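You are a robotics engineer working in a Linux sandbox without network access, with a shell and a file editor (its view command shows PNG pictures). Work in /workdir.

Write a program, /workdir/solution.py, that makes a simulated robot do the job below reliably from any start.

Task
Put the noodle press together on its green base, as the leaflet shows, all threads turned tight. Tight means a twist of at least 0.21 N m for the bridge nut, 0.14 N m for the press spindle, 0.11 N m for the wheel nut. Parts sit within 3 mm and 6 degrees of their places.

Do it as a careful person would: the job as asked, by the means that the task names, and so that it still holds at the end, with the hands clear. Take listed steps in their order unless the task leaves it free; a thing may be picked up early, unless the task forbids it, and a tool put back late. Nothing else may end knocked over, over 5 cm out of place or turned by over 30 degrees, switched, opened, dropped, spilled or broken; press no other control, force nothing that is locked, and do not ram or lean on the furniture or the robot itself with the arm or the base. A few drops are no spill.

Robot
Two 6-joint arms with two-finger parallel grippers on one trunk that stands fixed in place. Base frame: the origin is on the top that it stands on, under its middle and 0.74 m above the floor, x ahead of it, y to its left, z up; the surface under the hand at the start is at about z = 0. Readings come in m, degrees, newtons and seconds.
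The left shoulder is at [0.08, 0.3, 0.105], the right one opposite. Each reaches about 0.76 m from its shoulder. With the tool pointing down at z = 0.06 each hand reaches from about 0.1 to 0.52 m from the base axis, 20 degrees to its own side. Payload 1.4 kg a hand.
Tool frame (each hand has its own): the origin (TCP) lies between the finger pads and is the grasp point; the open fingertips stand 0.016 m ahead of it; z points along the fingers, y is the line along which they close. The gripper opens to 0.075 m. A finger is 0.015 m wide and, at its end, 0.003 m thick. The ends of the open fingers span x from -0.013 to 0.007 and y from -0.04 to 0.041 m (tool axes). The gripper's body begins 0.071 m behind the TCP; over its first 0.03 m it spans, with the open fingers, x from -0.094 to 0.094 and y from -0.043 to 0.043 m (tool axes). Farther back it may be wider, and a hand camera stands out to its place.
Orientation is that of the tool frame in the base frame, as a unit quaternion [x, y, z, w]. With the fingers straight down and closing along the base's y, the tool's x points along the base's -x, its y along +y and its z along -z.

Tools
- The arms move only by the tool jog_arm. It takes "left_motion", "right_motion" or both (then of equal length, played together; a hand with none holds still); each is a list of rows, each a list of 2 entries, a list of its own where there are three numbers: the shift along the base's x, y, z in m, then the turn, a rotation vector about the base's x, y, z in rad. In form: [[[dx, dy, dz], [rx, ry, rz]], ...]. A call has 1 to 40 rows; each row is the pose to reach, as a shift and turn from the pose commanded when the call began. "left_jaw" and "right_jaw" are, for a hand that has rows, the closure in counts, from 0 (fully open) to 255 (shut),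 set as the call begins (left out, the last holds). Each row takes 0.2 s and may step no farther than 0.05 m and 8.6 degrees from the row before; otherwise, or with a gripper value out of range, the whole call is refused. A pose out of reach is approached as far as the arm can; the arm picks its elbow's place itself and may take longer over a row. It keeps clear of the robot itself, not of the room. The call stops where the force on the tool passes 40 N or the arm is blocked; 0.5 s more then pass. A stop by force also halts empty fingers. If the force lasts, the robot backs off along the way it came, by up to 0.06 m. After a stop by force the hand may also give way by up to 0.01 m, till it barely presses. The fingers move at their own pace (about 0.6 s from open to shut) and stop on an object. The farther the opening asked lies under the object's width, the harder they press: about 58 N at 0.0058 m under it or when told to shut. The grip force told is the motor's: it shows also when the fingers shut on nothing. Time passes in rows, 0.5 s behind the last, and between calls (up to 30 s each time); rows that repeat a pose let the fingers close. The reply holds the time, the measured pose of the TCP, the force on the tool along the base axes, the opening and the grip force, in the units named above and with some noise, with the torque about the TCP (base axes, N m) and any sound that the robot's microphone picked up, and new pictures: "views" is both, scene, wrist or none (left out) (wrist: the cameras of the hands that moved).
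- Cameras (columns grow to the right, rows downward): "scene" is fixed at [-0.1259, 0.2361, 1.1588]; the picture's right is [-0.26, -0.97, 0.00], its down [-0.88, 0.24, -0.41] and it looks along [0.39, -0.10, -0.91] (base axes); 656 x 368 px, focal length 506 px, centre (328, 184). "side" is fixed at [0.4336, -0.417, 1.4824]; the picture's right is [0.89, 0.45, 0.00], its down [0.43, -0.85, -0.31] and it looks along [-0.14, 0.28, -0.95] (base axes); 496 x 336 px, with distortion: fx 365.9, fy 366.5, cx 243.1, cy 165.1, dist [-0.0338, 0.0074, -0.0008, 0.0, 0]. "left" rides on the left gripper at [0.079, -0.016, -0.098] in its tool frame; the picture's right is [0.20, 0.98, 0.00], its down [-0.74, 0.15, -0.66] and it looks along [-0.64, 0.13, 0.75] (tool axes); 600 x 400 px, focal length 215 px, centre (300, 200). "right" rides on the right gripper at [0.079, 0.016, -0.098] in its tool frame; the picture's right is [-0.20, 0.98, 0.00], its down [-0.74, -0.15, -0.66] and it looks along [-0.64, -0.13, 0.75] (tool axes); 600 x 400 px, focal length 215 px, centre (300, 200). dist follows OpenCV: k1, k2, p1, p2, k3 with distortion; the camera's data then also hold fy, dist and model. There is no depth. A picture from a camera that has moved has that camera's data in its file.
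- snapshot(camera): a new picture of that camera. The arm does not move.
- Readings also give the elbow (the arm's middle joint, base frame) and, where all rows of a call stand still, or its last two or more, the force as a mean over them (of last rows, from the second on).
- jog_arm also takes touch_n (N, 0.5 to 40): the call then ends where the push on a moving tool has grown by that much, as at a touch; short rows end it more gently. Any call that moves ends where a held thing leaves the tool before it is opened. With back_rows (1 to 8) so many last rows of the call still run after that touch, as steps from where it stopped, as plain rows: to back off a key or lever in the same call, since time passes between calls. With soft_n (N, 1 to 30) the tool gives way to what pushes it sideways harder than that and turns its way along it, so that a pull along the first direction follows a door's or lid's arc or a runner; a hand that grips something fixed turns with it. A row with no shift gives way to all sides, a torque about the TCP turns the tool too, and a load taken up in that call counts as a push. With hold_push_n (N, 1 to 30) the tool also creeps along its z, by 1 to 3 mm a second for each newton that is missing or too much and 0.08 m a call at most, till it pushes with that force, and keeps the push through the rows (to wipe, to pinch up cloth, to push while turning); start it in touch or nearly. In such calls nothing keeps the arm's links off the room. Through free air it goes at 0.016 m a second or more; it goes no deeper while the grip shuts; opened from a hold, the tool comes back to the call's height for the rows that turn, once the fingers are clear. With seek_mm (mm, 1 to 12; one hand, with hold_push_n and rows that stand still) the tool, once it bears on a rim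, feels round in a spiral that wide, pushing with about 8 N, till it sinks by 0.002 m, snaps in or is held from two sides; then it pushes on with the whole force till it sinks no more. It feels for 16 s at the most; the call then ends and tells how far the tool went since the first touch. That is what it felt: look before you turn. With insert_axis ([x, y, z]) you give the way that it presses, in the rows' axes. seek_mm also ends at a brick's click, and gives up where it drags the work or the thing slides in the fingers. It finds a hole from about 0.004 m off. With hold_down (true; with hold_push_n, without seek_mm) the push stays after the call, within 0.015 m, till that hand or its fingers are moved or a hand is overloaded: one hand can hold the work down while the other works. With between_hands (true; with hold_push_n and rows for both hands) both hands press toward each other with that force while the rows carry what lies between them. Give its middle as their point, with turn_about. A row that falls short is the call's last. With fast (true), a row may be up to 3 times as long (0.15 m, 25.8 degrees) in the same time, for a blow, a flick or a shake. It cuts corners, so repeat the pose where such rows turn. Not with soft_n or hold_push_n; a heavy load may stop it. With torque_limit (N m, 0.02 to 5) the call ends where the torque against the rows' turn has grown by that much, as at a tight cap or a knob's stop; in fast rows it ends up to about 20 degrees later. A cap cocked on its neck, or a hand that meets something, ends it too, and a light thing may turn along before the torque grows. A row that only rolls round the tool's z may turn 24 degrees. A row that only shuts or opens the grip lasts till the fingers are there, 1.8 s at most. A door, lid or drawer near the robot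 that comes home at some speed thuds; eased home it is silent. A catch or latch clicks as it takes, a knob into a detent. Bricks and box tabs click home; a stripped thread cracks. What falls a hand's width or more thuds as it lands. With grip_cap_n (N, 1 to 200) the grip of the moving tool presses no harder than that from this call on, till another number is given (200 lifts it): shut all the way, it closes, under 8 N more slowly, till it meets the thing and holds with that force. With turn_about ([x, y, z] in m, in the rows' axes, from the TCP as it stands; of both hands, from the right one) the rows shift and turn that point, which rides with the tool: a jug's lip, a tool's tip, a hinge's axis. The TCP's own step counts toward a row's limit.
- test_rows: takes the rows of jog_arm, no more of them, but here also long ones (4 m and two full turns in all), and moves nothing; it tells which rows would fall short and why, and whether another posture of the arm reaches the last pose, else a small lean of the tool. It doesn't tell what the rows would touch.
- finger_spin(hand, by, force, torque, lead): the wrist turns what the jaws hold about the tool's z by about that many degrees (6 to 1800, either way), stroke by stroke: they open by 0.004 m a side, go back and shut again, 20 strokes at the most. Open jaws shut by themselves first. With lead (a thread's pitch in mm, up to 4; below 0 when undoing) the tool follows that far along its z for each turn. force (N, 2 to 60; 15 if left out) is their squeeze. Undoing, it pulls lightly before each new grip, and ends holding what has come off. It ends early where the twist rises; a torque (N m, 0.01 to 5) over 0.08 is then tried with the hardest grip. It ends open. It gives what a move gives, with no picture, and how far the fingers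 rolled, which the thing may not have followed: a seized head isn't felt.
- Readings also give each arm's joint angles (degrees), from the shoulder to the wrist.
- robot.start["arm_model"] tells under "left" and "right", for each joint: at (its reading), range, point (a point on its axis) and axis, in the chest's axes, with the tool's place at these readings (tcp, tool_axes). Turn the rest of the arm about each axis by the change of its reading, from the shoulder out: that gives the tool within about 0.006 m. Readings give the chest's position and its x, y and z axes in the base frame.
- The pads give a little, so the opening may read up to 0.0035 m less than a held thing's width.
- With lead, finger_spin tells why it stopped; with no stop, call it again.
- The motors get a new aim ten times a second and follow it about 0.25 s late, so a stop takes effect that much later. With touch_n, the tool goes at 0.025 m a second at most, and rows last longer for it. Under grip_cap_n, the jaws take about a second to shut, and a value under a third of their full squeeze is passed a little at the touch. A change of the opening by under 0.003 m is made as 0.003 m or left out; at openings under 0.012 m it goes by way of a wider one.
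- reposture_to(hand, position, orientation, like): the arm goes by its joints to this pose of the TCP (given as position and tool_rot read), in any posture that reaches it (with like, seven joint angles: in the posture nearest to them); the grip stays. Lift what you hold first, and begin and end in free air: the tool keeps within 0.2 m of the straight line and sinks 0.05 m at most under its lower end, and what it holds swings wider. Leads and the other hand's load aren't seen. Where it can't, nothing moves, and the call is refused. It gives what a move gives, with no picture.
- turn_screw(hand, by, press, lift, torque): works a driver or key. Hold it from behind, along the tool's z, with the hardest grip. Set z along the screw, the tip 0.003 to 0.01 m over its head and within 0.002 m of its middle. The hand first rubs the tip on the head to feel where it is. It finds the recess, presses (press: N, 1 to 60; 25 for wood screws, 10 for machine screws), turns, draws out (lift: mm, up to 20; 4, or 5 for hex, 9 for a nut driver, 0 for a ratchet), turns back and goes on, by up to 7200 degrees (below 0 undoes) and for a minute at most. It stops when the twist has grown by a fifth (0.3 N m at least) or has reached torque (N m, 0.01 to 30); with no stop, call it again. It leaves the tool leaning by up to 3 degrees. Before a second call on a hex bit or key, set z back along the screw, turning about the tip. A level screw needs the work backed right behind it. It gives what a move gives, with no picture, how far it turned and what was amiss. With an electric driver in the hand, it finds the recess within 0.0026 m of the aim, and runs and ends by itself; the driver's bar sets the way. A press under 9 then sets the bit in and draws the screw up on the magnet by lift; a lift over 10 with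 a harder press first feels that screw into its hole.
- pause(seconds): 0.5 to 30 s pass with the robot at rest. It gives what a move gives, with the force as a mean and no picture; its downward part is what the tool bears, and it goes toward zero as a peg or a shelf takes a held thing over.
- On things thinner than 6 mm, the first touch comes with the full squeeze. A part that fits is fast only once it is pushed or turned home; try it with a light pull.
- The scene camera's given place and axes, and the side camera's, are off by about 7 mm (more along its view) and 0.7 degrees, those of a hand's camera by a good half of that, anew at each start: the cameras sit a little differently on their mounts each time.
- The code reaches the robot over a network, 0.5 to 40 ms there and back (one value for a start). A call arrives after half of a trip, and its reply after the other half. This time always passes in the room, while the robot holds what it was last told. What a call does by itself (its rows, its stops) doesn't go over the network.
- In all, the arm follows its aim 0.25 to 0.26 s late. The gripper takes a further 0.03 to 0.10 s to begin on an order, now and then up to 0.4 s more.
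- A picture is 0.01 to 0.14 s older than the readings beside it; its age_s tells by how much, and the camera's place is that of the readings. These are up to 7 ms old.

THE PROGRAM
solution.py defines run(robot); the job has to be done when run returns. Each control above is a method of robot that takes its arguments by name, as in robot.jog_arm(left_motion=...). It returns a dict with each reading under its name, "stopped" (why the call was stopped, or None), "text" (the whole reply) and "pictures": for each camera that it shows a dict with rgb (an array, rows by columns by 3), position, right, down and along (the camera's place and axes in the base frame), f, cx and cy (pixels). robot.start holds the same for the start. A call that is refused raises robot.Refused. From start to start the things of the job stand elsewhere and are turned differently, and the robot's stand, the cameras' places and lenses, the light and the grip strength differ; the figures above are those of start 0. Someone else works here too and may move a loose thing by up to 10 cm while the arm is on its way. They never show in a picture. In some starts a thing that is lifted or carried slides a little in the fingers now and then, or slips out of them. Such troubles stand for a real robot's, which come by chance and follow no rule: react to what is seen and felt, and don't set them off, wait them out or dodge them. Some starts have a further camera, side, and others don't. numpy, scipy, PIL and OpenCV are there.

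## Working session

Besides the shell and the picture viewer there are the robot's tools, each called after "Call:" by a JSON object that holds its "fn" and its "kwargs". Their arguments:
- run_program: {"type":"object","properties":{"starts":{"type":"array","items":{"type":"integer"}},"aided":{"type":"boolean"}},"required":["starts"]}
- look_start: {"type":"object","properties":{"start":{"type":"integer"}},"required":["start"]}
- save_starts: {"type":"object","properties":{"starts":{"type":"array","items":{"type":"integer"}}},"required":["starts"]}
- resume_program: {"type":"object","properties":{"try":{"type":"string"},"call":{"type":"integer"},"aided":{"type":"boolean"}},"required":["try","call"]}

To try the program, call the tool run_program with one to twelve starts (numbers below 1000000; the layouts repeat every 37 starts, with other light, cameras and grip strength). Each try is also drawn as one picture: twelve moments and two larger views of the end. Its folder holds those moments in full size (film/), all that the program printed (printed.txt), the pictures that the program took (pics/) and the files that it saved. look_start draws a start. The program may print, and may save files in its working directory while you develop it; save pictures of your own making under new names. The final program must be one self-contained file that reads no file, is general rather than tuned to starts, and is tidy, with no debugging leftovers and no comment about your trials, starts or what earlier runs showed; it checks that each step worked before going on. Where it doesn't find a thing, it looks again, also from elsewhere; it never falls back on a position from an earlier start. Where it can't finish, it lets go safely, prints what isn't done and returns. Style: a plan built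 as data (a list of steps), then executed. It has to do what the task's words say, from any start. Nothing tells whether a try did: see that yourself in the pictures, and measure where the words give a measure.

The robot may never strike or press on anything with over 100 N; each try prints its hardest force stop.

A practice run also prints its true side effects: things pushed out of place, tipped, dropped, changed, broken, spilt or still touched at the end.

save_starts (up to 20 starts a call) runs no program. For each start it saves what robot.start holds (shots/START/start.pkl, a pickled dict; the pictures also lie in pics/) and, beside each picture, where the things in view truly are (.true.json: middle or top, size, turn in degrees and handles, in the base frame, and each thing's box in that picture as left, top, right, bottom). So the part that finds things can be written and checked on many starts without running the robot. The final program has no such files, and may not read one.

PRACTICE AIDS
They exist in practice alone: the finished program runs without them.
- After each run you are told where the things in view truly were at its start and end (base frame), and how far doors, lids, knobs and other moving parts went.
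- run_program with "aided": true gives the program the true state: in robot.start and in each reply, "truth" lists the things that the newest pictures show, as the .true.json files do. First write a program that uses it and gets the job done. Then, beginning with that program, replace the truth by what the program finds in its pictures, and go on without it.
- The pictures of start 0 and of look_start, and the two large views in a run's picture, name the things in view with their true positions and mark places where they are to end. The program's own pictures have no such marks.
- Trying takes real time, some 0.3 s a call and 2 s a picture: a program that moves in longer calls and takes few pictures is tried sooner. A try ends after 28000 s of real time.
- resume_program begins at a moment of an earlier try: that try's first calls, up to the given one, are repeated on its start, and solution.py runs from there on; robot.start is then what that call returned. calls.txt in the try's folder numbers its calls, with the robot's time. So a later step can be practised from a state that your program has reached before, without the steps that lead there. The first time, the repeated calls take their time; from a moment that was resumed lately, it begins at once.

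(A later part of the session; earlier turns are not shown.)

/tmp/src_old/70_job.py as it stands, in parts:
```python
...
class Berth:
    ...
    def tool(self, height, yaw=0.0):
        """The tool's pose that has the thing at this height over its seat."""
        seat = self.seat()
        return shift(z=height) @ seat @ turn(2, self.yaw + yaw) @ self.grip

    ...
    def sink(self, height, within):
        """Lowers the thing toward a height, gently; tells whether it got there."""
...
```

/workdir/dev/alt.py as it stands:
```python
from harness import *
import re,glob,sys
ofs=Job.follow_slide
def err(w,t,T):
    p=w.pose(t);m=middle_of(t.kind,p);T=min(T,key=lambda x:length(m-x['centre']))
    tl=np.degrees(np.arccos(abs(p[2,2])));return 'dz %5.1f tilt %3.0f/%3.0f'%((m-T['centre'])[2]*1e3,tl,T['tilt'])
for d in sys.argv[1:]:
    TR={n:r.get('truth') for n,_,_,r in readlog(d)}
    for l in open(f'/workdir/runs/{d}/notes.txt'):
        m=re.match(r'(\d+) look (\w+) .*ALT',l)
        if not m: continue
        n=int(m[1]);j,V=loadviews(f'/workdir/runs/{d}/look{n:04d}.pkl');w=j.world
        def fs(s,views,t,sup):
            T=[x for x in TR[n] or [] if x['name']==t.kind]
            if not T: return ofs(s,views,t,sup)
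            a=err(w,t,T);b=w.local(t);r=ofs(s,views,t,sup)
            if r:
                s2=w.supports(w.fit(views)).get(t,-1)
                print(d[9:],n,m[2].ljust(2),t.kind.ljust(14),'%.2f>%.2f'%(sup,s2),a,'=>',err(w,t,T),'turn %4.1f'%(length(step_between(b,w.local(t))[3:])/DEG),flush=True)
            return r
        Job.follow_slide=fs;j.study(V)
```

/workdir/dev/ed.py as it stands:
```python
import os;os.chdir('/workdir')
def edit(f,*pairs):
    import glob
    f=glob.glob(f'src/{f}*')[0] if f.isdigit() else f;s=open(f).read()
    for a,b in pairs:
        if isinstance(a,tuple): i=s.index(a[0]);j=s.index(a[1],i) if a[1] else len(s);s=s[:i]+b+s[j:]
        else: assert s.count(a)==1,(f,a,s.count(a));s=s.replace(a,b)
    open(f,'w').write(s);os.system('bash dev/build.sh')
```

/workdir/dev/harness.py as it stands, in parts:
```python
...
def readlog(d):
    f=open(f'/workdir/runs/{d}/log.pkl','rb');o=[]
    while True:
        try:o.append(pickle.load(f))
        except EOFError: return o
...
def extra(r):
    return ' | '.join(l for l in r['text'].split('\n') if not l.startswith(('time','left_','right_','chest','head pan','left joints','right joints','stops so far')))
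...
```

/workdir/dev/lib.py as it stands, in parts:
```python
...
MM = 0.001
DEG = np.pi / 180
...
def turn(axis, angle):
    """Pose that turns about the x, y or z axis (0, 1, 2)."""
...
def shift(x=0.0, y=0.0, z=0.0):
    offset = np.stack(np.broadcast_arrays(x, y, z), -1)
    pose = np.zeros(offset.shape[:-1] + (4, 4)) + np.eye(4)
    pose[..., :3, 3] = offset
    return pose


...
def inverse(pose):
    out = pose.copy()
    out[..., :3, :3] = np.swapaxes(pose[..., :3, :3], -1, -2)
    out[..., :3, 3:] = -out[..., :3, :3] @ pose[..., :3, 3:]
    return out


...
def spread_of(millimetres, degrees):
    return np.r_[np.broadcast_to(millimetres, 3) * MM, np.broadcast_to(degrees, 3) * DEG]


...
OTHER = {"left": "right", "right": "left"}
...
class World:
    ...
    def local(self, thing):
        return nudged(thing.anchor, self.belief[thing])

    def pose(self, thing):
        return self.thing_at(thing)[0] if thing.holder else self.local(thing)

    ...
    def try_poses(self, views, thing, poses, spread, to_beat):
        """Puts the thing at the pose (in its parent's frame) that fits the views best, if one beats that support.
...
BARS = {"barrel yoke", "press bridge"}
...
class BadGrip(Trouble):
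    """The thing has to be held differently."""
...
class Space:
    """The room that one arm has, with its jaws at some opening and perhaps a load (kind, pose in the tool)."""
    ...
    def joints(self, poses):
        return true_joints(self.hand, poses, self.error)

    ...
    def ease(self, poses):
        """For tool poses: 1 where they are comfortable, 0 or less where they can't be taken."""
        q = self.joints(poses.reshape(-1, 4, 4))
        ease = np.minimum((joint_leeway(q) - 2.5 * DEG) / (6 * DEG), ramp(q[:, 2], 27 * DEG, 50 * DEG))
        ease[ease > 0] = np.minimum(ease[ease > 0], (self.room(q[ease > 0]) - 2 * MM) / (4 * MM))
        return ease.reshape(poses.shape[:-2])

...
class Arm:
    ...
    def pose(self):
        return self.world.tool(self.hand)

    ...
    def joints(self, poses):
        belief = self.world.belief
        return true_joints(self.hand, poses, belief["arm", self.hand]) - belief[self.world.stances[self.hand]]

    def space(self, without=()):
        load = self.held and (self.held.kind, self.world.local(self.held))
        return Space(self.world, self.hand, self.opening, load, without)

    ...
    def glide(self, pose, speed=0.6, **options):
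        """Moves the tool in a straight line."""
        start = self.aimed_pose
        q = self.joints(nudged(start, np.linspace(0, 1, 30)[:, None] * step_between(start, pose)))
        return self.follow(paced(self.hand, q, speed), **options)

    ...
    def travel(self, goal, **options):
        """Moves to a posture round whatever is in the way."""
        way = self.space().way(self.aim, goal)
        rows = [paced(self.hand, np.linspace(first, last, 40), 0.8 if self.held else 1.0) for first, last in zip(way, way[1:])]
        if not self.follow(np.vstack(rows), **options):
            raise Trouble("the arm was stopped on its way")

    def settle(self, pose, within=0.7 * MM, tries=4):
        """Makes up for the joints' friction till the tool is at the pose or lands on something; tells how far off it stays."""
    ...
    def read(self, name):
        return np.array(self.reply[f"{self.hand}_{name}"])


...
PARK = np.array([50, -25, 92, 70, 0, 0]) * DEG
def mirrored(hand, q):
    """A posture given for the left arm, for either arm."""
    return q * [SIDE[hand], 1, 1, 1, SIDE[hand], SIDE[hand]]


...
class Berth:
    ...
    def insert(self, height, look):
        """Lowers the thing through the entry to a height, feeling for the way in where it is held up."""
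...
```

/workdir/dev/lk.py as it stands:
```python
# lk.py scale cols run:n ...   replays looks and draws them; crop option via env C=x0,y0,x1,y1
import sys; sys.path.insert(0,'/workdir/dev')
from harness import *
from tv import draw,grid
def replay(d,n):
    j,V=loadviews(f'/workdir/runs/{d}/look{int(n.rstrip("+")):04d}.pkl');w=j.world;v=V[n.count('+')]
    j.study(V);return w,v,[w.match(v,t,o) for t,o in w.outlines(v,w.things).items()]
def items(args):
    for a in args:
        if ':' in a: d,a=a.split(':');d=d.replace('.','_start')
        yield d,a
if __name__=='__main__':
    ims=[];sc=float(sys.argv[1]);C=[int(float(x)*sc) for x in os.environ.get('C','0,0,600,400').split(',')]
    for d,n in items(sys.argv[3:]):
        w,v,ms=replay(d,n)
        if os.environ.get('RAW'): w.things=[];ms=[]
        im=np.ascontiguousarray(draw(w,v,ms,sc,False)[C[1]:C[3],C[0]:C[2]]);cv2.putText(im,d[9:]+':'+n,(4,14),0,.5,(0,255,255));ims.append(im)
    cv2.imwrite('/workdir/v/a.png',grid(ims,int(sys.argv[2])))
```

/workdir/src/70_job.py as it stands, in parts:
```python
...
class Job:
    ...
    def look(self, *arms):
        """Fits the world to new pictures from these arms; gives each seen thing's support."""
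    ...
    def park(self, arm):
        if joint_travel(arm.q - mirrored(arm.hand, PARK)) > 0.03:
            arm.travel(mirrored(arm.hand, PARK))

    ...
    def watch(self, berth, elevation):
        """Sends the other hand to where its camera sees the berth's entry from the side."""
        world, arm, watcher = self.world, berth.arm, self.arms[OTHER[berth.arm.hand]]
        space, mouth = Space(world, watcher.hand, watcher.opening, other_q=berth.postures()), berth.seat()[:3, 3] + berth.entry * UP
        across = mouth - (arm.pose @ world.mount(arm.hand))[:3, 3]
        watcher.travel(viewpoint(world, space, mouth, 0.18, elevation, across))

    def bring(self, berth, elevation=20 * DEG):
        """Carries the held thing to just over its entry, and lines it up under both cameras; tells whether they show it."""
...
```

```bash
cd /workdir/dev; export OMP_NUM_THREADS=1; grep -n -B8 -A8 "^880 look" ../runs/053_start141/notes.txt | cut -c1-200; grep -n -B4 -A8 "^1067 look" ../runs/053_start145/notes.txt | cut -c1-200;  grep -n -B8 -A6 "^323 look" ../runs/053_start140/notes.txt | cut -c1-200; python lk.py 1 2 053.141:880 053.141:880+ 053.145:1067 053.145:1067+
```

```text
354-856 choose right 45 
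355-860 look r sup 0.90 base 0.75 [-0.2  0.3  0.   0.   0.   0. ] 
356-862 look r sup 1.00 base 0.78 [-0.4 -0.5  0.  -0.  -0.   0. ] 
357-866 look r sup 0.98 base 0.81 [ 0.2 -0.3 -0.3  0.2  0.3 -0.1] 
358-866 STATE picked 22.3 t=1592
359-870 look lr sup 0.78 base 0.91 [-0.2  0.   0.3 -0.  -0.1  0.2] 
360-872 look lr sup 0.77 base 0.92 [-0.  -0.   0.1 -0.  -0.1 -0.1] 
361-879 inserted [0.4 0.5 0.1] 0 [0.8, 0.1, 0.9] 0.0 22.3 59.8
362:880 look lr sup 0.79 base 0.69 [28.3 -0.1 27.4  0.2  0.4 -0.1] ALT
363-884 look lr sup 0.88 base 0.79 [ 0.  -0.1  0.  -0.   0.1 -0. ] 
364-PLACED tall pillar [ 0.5 -0.   0.1] [([0.361, -0.068, 0.133], 0, [0.083, 0.183], -38.0), ([0.361, -0.232, 0.133], 0, [0.083, 0.183], -165.0)]
365-885 STATE done 10 t=1627
366-STEP 11 press bridge
367-885 choose right 50 
368-890 look r sup 0.92 base -1.00 [-0.   0.8 -0.2  0.  -0.1 -0.2] 
369-892 look r sup 0.89 base -1.00 [-0.  -0.1  0.   0.1  0.   0. ] 
370-901 look r sup 0.73 base -1.00 [-0.3 -0.1 -0.3  0.1 -0.6  0. ] 
372-1036 look lr sup 0.84 base -1.00 [-0.  -0.1  0.   0.2 -0.1  0.3] 
373-1045 look lr sup 0.96 base 0.97 [-0.3 -0.2 -0.4  0.9  0.2 -0.5] 
374-1045 inserted [ 1.9 -0.6 11.8] -1 [-0.3, -0.2, 3.3] -0.02 9.0 51.2
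375-1066 keyed [ 1.2  0.7 -2.5] -75 [0.5, 2.1, 3.5] -0.04 8.7 50.5
376:1067 look lr sup 0.30 base 1.00 [-0.9 -0.4 -3.6  3.1  4.6 -3.9] ALT
377-1071 look lr sup 0.96 base -1.00 [-0.1  0.4  0.1  0.  -0.2 -9.7] ALT
378-PLACED hand wheel [-3.   0.6  0.1] [([0.36, -0.049, 0.231], 0, [0.225, 0.237], -56.0)]
379-1072 STATE done 15 t=2356
380-STEP 16 wheel nut
381-1076 choose right -20 [ 0.18 -0.48]
382-1079 look r sup 1.00 base 0.75 [-1.   0.1 -0.  -0.  -0.   0.1] 
383-1080 !! right hand out of reach, approached as far as the arm can: row 3 (row 3: the arm would meet the robot's body; short by 0.013 m and 0.0 degrees)
384-1081 look r sup 0.97 base 0.71 [-0.1 -0.   0.1  0.   0.  -0.1] 
133-STEP 5 noodle die
134-302 choose right 30 
135-305 look r sup 0.91 base 0.63 [-0.3 -0.1  0.  -0.1  0.1 -0. ] 
136-307 look r sup 0.91 base 0.56 [-0.1 -0.2  0.1  0.   0.1  0. ] 
137-311 look r sup 0.92 base 0.61 [-0.5  0.  -0.3 -0.3 -0.   0.3] 
138-311 STATE picked 53.6 t=572
139-314 look lr sup 0.97 base 0.82 [-0.1 -0.2  0.3  0.3  0.1 -0.6] 
140-316 look lr sup 0.86 base 0.82 [-0.  -0.1  0.2  0.4 -0.2 -0.1] 
141:323 look lr sup 0.74 base 0.85 [ 0.7 -0.3  0.4 -0.6 -2.2  0.1] ALT
142-323 FEEL [4.6] [-0.9  1.7  4.6] 1 [-3.1, -0.8, 3.5] -0.09 53.6 60.4
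143-327 !! the right tool went since the first touch: [0.0004, -0.001, -0.0031]
144-335 FELT [1.9] [ 1.7 -0.2  1.9] 1 [0.2, 1.2, 1.7] 0.03 53.6 59.4
145-340 look lr sup 0.70 base 0.86 [-0.4  0.5  0.3  0.7 -1.6 -1.1] ALT
146-340 inserted [0.6 1.4 1.6] 2 [-0.2, 0.6, 6.1] 0.05 53.6 59.7
147-341 look lr sup 0.69 base 0.85 [ 0.2 -0.3 -1.1 -1.3  2.8  0.7] ALT
```

View /workdir/v/a.png

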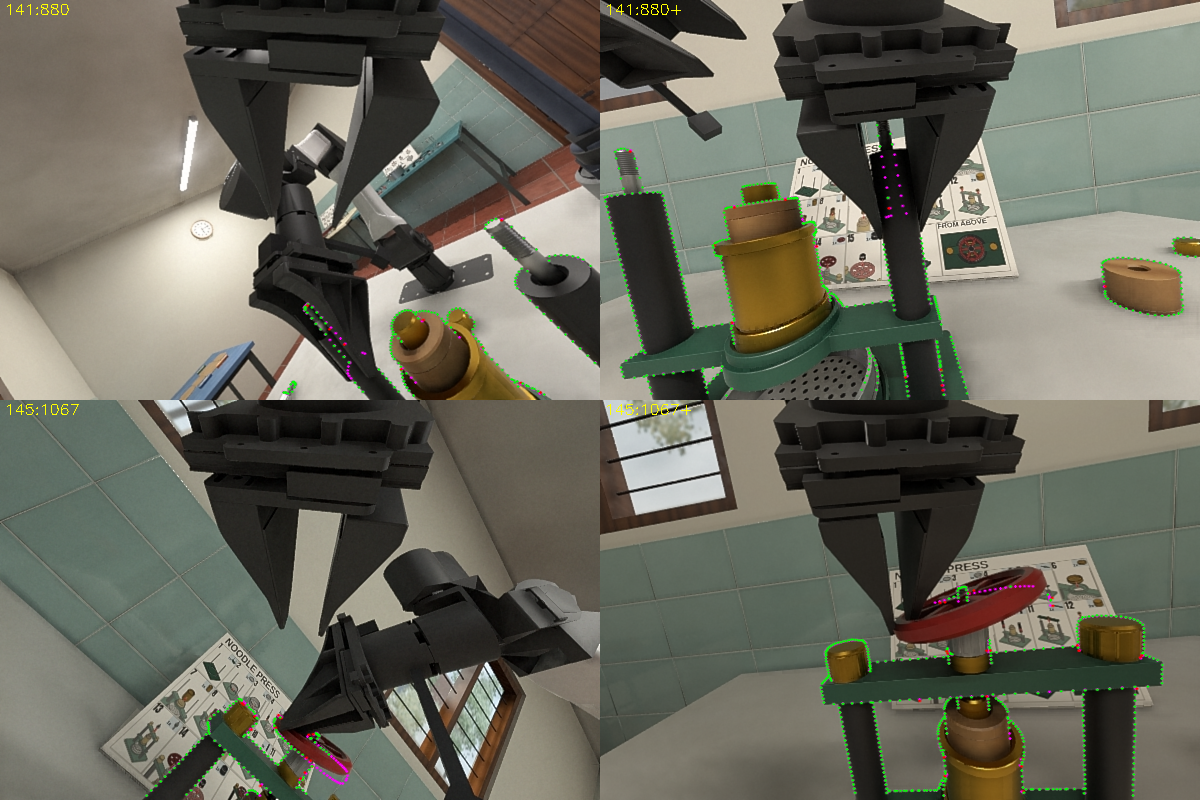

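```bash
cd /workdir/dev; export OMP_NUM_THREADS=1; cat > t140.py <<'E'
from harness import *
L=readlog('053_start140')
for n,name,k,r in L:
    if 316<=n<=328:
        t=[(t['centre'],t['tilt']) for t in r.get('truth') or [] if t['name']=='noodle die']
        print(n,{a:(np.round(b[-1],4).tolist(),len(b)) if 'motion' in a else b for a,b in k.items()},r.get('right_position'),r.get('right_force'),t,extra(r)[:260])
E
python t140.py | cut -c1-520; grep -h "force on the tool passed" ../runs/*/notes.txt | cut -c1-120 | head
```

```text
316 {'views': 'wrist', 'left_motion': ([[0, 0, 0], [0, 0, 0]], 1), 'right_motion': ([[0, 0, 0], [0, 0, 0]], 1)} [0.3564, -0.0505, 0.1219] [0.7, 0.1, -0.2] [([0.359, -0.052, 0.105], 1)] 
317 {'right_motion': ([[0.001, 0.001, -0.0057], [0.0163, -0.002, 0.0028]], 1)} [0.3571, -0.0498, 0.114] [0.4, 0.4, 0.4] [([0.358, -0.05, 0.097], 1)] 
318 {'right_motion': ([[0.0003, 0.0003, -0.0083], [-0.0, 0.0, 0.0]], 4)} [0.3571, -0.0488, 0.1082] [0.1, 0.5, 0.4] [([0.359, -0.049, 0.091], 0)] 
319 {'right_motion': ([[0.0002, -0.0005, -0.0024], [-0.0001, 0.0, -0.0]], 1)} [0.3576, -0.0493, 0.1081] [0.0, 0.9, 3.1] [([0.359, -0.049, 0.091], 0)] 
320 {'right_motion': ([[-0.0002, -0.0003, -0.0023], [-0.0, 0.0, 0.0]], 1)} [0.3574, -0.0491, 0.1079] [0.2, 0.2, 4.1] [([0.36, -0.049, 0.091], 1)] 
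321 {'right_motion': ([[-0.0002, -0.0004, -0.0021], [-0.0, 0.0, -0.0]], 1)} [0.3579, -0.0492, 0.1076] [0.5, 0.5, 4.1] [([0.36, -0.049, 0.091], 1)] 
322 {'right_motion': ([[-0.0005, -0.0003, -0.0019], [-0.0, 0.0, 0.0]], 1)} [0.3582, -0.0497, 0.1073] [-3.1, -0.8, 3.5] [([0.36, -0.049, 0.091], 1)] 
323 {'views': 'wrist', 'left_motion': ([[0, 0, 0], [0, 0, 0]], 1), 'right_motion': ([[0, 0, 0], [0, 0, 0]], 1)} [0.3579, -0.0487, 0.1113] [-0.1, -0.2, 0.5] [([0.359, -0.048, 0.095], 1)] stopped in row 1 (right hand): the force on the tool passed its limit at 54 N (the readings are from after the stop); the commanded pose is now the measured one
324 {'right_motion': ([[0.0011, 0.0021, 0.014], [0.02, -0.0271, 0.004]], 1)} [0.3579, -0.0494, 0.1139] [-0.8, -0.2, -2.1] [([0.359, -0.048, 0.097], 1)] 
325 {'right_motion': ([[0.0022, -0.001, 0.0048], [-0.0308, 0.0605, -0.0124]], 4)} [0.3588, -0.0504, 0.1244] [-0.3, 0.4, -1.8] [([0.36, -0.05, 0.107], 2)] 
326 {'right_motion': ([[0.0009, 0.0008, -0.0082], [-0.0087, 0.016, -0.0038]], 1)} [0.3596, -0.0491, 0.1165] [-0.5, 0.3, -0.2] [([0.36, -0.048, 0.1], 3)] 
327 {'hold_push_n': 6, 'seek_mm': 5, 'insert_axis': [0, 0, -1], 'right_motion': ([[0.0, 0.0, 0.0], [0.0, 0.0, 0.0]], 1)} [0.3621, -0.0499, 0.1078] [-3.5, 1.9, 8.8] [([0.362, -0.049, 0.092], 3)] the right tool went since the first touch: [0.0004, -0.001, -0.0031]
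328 {'right_motion': ([[0.0001, 0.0044, 0.0055], [0.0003, -0.0001, 0.0001]], 1)} [0.3621, -0.0492, 0.1075] [-6.2, -3.5, 4.4] [([0.362, -0.049, 0.092], 3)] 
389 !! stopped in row 4 (right hand): the force on the tool passed its limit at 40 N (the readings are from after the st
```

```bash
cd /workdir/dev; export OMP_NUM_THREADS=1; cat > e2.py <<'E'
from ed import edit
edit('70',
(('        slides = [(drop, 0) for drop','    def find_on_base'),
'''        drops = np.arange(0, max(top - inverse(world.local(thing))[2, 3], MM, 0.008 * (support < 0.75)), 0.007)
        slid = [shift(*-drop * arm.pose[2, :3]) @ world.local(thing) for drop in drops]
        turned = [turn(1, angle * DEG) @ pose for pose in slid[:2] for angle in (-10, 10) if large and support < 0.75]
        if support < 0.4:
            turned.append(inverse(arm.hold.pose))
        if support < 0.4 and thing.kind in BARS:
            turned += [pose @ turn(2, angle * DEG) for pose in (slid[0], turned[-1]) for angle in (8, -8, 16, -16, 24, -24, 32, -32)]
        spread = spread_of([2.5, 1, 2.5], [2, 4, 2] if large else [1, 2, 1])
        better = world.try_poses(views, thing, slid, spread, support + 0.07)
        return (world.try_poses(views, thing, turned, spread, max(support + 0.15, better + 0.03)) or better) > 0

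'''),
(('    def bring(','    def let_go'),
'''    def bring(self, berth, elevation=20 * DEG):
        """Carries the held thing to just over its entry, and lines it up under both cameras.

        Tells whether they show it held in a way that leaves the hand room to go on.
        """
        arm = berth.arm
        self.park(self.arms[OTHER[arm.hand]])
        arm.travel(arm.joints(berth.tool(berth.entry + 0.022)))
        self.watch(berth, elevation)
        for height in (0.01, 0.004):
            if self.look(*self.arms.values()).get(berth.thing, 1) < 0.2 or not berth.has_room:
                return False
            arm.glide(berth.tool(berth.entry + height))
        arm.settle(berth.tool(berth.entry + 0.003), 0.9 * MM)
        return True

'''))
edit('65',
('''        space = Space(self.world, arm.hand, arm.hold.opening, None, [thing], mirrored(OTHER[arm.hand], PARK))
        rests = np.arange(0, slide + MM, 0.008)
''','''        space, rests = self.space(), np.arange(0, slide + MM, 0.008)
'''),
('''    @property
    def grip(self):''','''    def space(self):
        hand = self.arm.hand
        return Space(self.world, hand, self.arm.hold.opening, None, [self.thing], mirrored(OTHER[hand], PARK))

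    @property
    def has_room(self):
        """Whether the hand can go all the way in with the thing as it is held now."""
        return self.space().ease(self.tool(np.linspace(self.rest, self.entry, 4))).min() > -0.8

    @property
    def grip(self):'''),
('''            pressed = self.arm.read("force")[2] > (5.5''','''            if "leant on" in self.arm.reply["text"]:
                raise BadGrip("the arm is in the way")
            pressed = self.arm.read("force")[2] > (5.5'''),
('''if not self.sink(goal, within) or (len(self.holes) > 1 and goal > height):''','''if not self.sink(goal, within) or len(self.holes) > 1:'''))
E
python e2.py; python lint.py 2>/dev/null || (cd ..; python dev/lint.py); grep -n "def follow_slide" -A20 ../src/70_job.py
```

```text
lines 2757 longest 140 over130 13
134:    def follow_slide(self, views, thing, support):
135-        """Tries whether the views show a held thing slid, tipped or swivelled in the fingers."""
136-        if support > (0.9 if len(views) > 1 else 0.6):
137-            return False
138-        world, arm, large = self.world, self.arms[thing.holder], bounding_ball(thing.kind)[1] > 0.025
139-        top = max([0] + [piece.high for piece in SHAPES[thing.kind] if 2.2 * piece.radius > arm.opening])
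140-        drops = np.arange(0, max(top - inverse(world.local(thing))[2, 3], MM, 0.008 * (support < 0.75)), 0.007)
141-        slid = [shift(*-drop * arm.pose[2, :3]) @ world.local(thing) for drop in drops]
142-        turned = [turn(1, angle * DEG) @ pose for pose in slid[:2] for angle in (-10, 10) if large and support < 0.75]
143-        if support < 0.4:
144-            turned.append(inverse(arm.hold.pose))
145-        if support < 0.4 and thing.kind in BARS:
146-            turned += [pose @ turn(2, angle * DEG) for pose in (slid[0], turned[-1]) for angle in (8, -8, 16, -16, 24, -24, 32, -32)]
147-        spread = spread_of([2.5, 1, 2.5], [2, 4, 2] if large else [1, 2, 1])
148-        better = world.try_poses(views, thing, slid, spread, support + 0.07)
149-        return (world.try_poses(views, thing, turned, spread, max(support + 0.15, better + 0.03)) or better) > 0
150-
151-    def find_on_base(self, step, thing):
152-        """Looks from two sides whether a thing is in its place, or stuck on the way there."""
153-        world, seat = self.world, self.seat_pose(step)
154-        for arm in sorted(self.arms.values(), key=lambda arm: length((arm.pose - seat)[:3, 3])):
```

```bash
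cd /workdir/dev; export OMP_NUM_THREADS=1; (python alt.py 053_start139 053_start140 053_start141 053_start142 > alt1.txt &  python alt.py 053_start143 053_start144 053_start145 053_start146 > alt2.txt; wait); cat alt1.txt alt2.txt | sort -k4,5 | cut -c1-130; cd ..; sed -n '/STEP 3 /,$p' runs/053_start139/notes.txt | cut -c1-170 | grep -v "look\|STATE" | head -5;  grep -v "look\|STATE" runs/053_start139/notes.txt | sed -n '/STEP 2 /,$p' | cut -c1-200 | head -40
```

```text
144 260 r  barrel yoke    0.16>0.87 dz  -0.7 tilt   2/  3 => dz  -0.8 tilt   2/  3 turn  6.9
144 328 r  barrel yoke    0.17>0.88 dz   0.2 tilt   7/  8 => dz  -0.1 tilt   8/  8 turn  7.2
146 184 lr barrel yoke    0.71>0.82 dz  -0.1 tilt   1/  1 => dz   0.0 tilt   1/  1 turn  0.1
146 973 lr bridge nut     0.70>0.85 dz   0.4 tilt   1/  2 => dz  -0.3 tilt   6/  2 turn  5.2
145 50 lr drip pan       0.80>0.89 dz  -0.4 tilt   2/  2 => dz  -0.6 tilt   2/  2 turn  0.7
141 1489 lr hand wheel     0.86>0.94 dz   0.7 tilt   1/  0 => dz   0.0 tilt   0/  0 turn  1.9
145 1067 lr hand wheel     0.21>0.30 dz  -8.9 tilt   2/ 16 => dz  -5.6 tilt   8/ 16 turn  6.8
140 323 lr noodle die     0.68>0.74 dz  -1.0 tilt   2/  1 => dz  -1.1 tilt   4/  1 turn  1.5
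140 340 lr noodle die     0.62>0.70 dz  -0.6 tilt   1/  1 => dz  -1.2 tilt   2/  1 turn  2.1
140 341 lr noodle die     0.66>0.70 dz  -1.3 tilt   2/  1 => dz  -1.2 tilt   2/  1 turn  1.1
140 105 lr noodle sieve   0.45>0.54 dz  -1.2 tilt   5/ 10 => dz   2.7 tilt   3/ 10 turn  4.4
140 137 lr noodle sieve   0.41>0.60 dz   3.3 tilt   2/ 12 => dz   1.2 tilt   7/ 12 turn  6.6
146 84 lr noodle sieve   0.64>0.70 dz  -1.4 tilt   1/  2 => dz  -0.4 tilt   3/  2 turn  2.5
146 86 lr noodle sieve   0.69>0.79 dz  -1.0 tilt   1/  1 => dz   0.4 tilt   2/  1 turn  1.6
142 432 lr press bridge   0.08>0.58 dz   0.3 tilt   2/  6 => dz   0.1 tilt   6/  6 turn  8.1
142 440 lr press bridge   0.09>0.59 dz  -0.6 tilt   4/  4 => dz  -0.5 tilt   4/  4 turn  7.7
140 262 lr short pillar   0.70>0.78 dz  -0.5 tilt   1/  1 => dz  -0.6 tilt   1/  1 turn  0.3
141 175 lr short pillar   0.60>0.68 dz  -0.3 tilt   1/178 => dz  -0.4 tilt   1/178 turn  1.0
145 164 lr short pillar   0.22>0.89 dz  -3.2 tilt   8/  1 => dz  -0.6 tilt   1/  1 turn  9.9
141 880 lr tall pillar    0.68>0.79 dz  -0.1 tilt   0/  1 => dz -39.7 tilt   0/  1 turn  0.5
142 353 lr tall pillar    0.71>0.79 dz   0.3 tilt   2/  1 => dz   0.7 tilt   5/  1 turn  2.6
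145 409 lr tall pillar    0.74>0.87 dz  -0.6 tilt   1/  2 => dz  -0.7 tilt   2/  2 turn  0.7
144 597 lr thrust pad     0.66>0.79 dz  -0.4 tilt   2/178 => dz  -0.4 tilt   1/178 turn  0.6
144 1335 lr wheel nut      0.53>0.61 dz  -0.6 tilt   4/  0 => dz  -3.9 tilt   6/  0 turn  2.8
144 479 lr wooden plunger 0.54>0.60 dz  -0.1 tilt   1/  0 => dz   0.2 tilt   1/  0 turn  1.3
STEP 2 short pillar
100 choose left 61 
111 DROPPED from [0.47 0.12 0.04]
TROUBLE short pillar: test drop
111 FIND
118 FOUND [0.447 0.118 0.023] [ 0.9  -0.04 -0.44] [([0.448, 0.118, 0.022], 64, [-0.004, 0.049], -109.0), ([0.338, -0.109, 0.028], 0, [0.0, 0.055], -160.0)]
118 choose left 138 [ 0.25 -0.1 ]
TROUBLE short pillar: it can't be set down as it is held
139 ON BASE False False [0.425 0.12  0.   ] [([0.453, 0.119, 0.021], 68, [-0.004, 0.046], -107.0), ([0.338, -0.109, 0.028], 0, [0.0, 0.055], -160.0)]
139 FIND
146 FOUND [0.451 0.119 0.022] [ 0.93 -0.03 -0.36] [([0.453, 0.119, 0.021], 68, [-0.004, 0.046], -107.0), ([0.338, -0.109, 0.028], 0, [0.0, 0.055], -160.0)]
146 choose left 124 [0.25 0.22]
158 !! heard: thud
158 DROPPED from [0.36 0.03 0.18]
TROUBLE short pillar: test drop
158 FIND
202 FOUND [ 0.367 -0.35   0.027] [0. 0. 1.] [([0.342, 0.038, 0.035], 90, [0.024, 0.047], -139.0), ([0.338, -0.109, 0.028], 0, [0.0, 0.055], -160.0)]
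202 choose right 61 
TROUBLE short pillar: the fingers didn't get it
213 choose right 61 
TROUBLE short pillar: it isn't where it was
217 FIND
TROUBLE short pillar: it is nowhere to be seen
257 FIND
TROUBLE short pillar: it is nowhere to be seen
297 FIND
TROUBLE short pillar: it is nowhere to be seen
337 FIND
TROUBLE short pillar: it is nowhere to be seen
377 FIND
421 FOUND [ 0.367 -0.35   0.027] [0. 0. 1.] [([0.342, 0.038, 0.035], 90, [0.024, 0.047], -139.0), ([0.338, -0.109, 0.028], 0, [0.0, 0.055], -160.0)]
421 choose right 61 
TROUBLE short pillar: the fingers didn't get it
433 choose right 61 
TROUBLE short pillar: it isn't where it was
437 FIND
TROUBLE short pillar: it is nowhere to be seen
477 FIND
TROUBLE short pillar: it is nowhere to be seen
517 FIND
```

```bash
cd /workdir; rm -f runs/05[0-5]_*/look*.pkl runs/05[0-5]_*/state*.pkl runs/05[0-5]_*/survey.pkl; rm -rf runs/05[0-5]_*/pics; du -sh runs; cat > solution.py <<'E'
import sys; sys.path.insert(0,'/workdir/dev')
from exp import *
run = whole
E
rm -rf src_056; cp -r src src_056
```

```text
723M	runs
```

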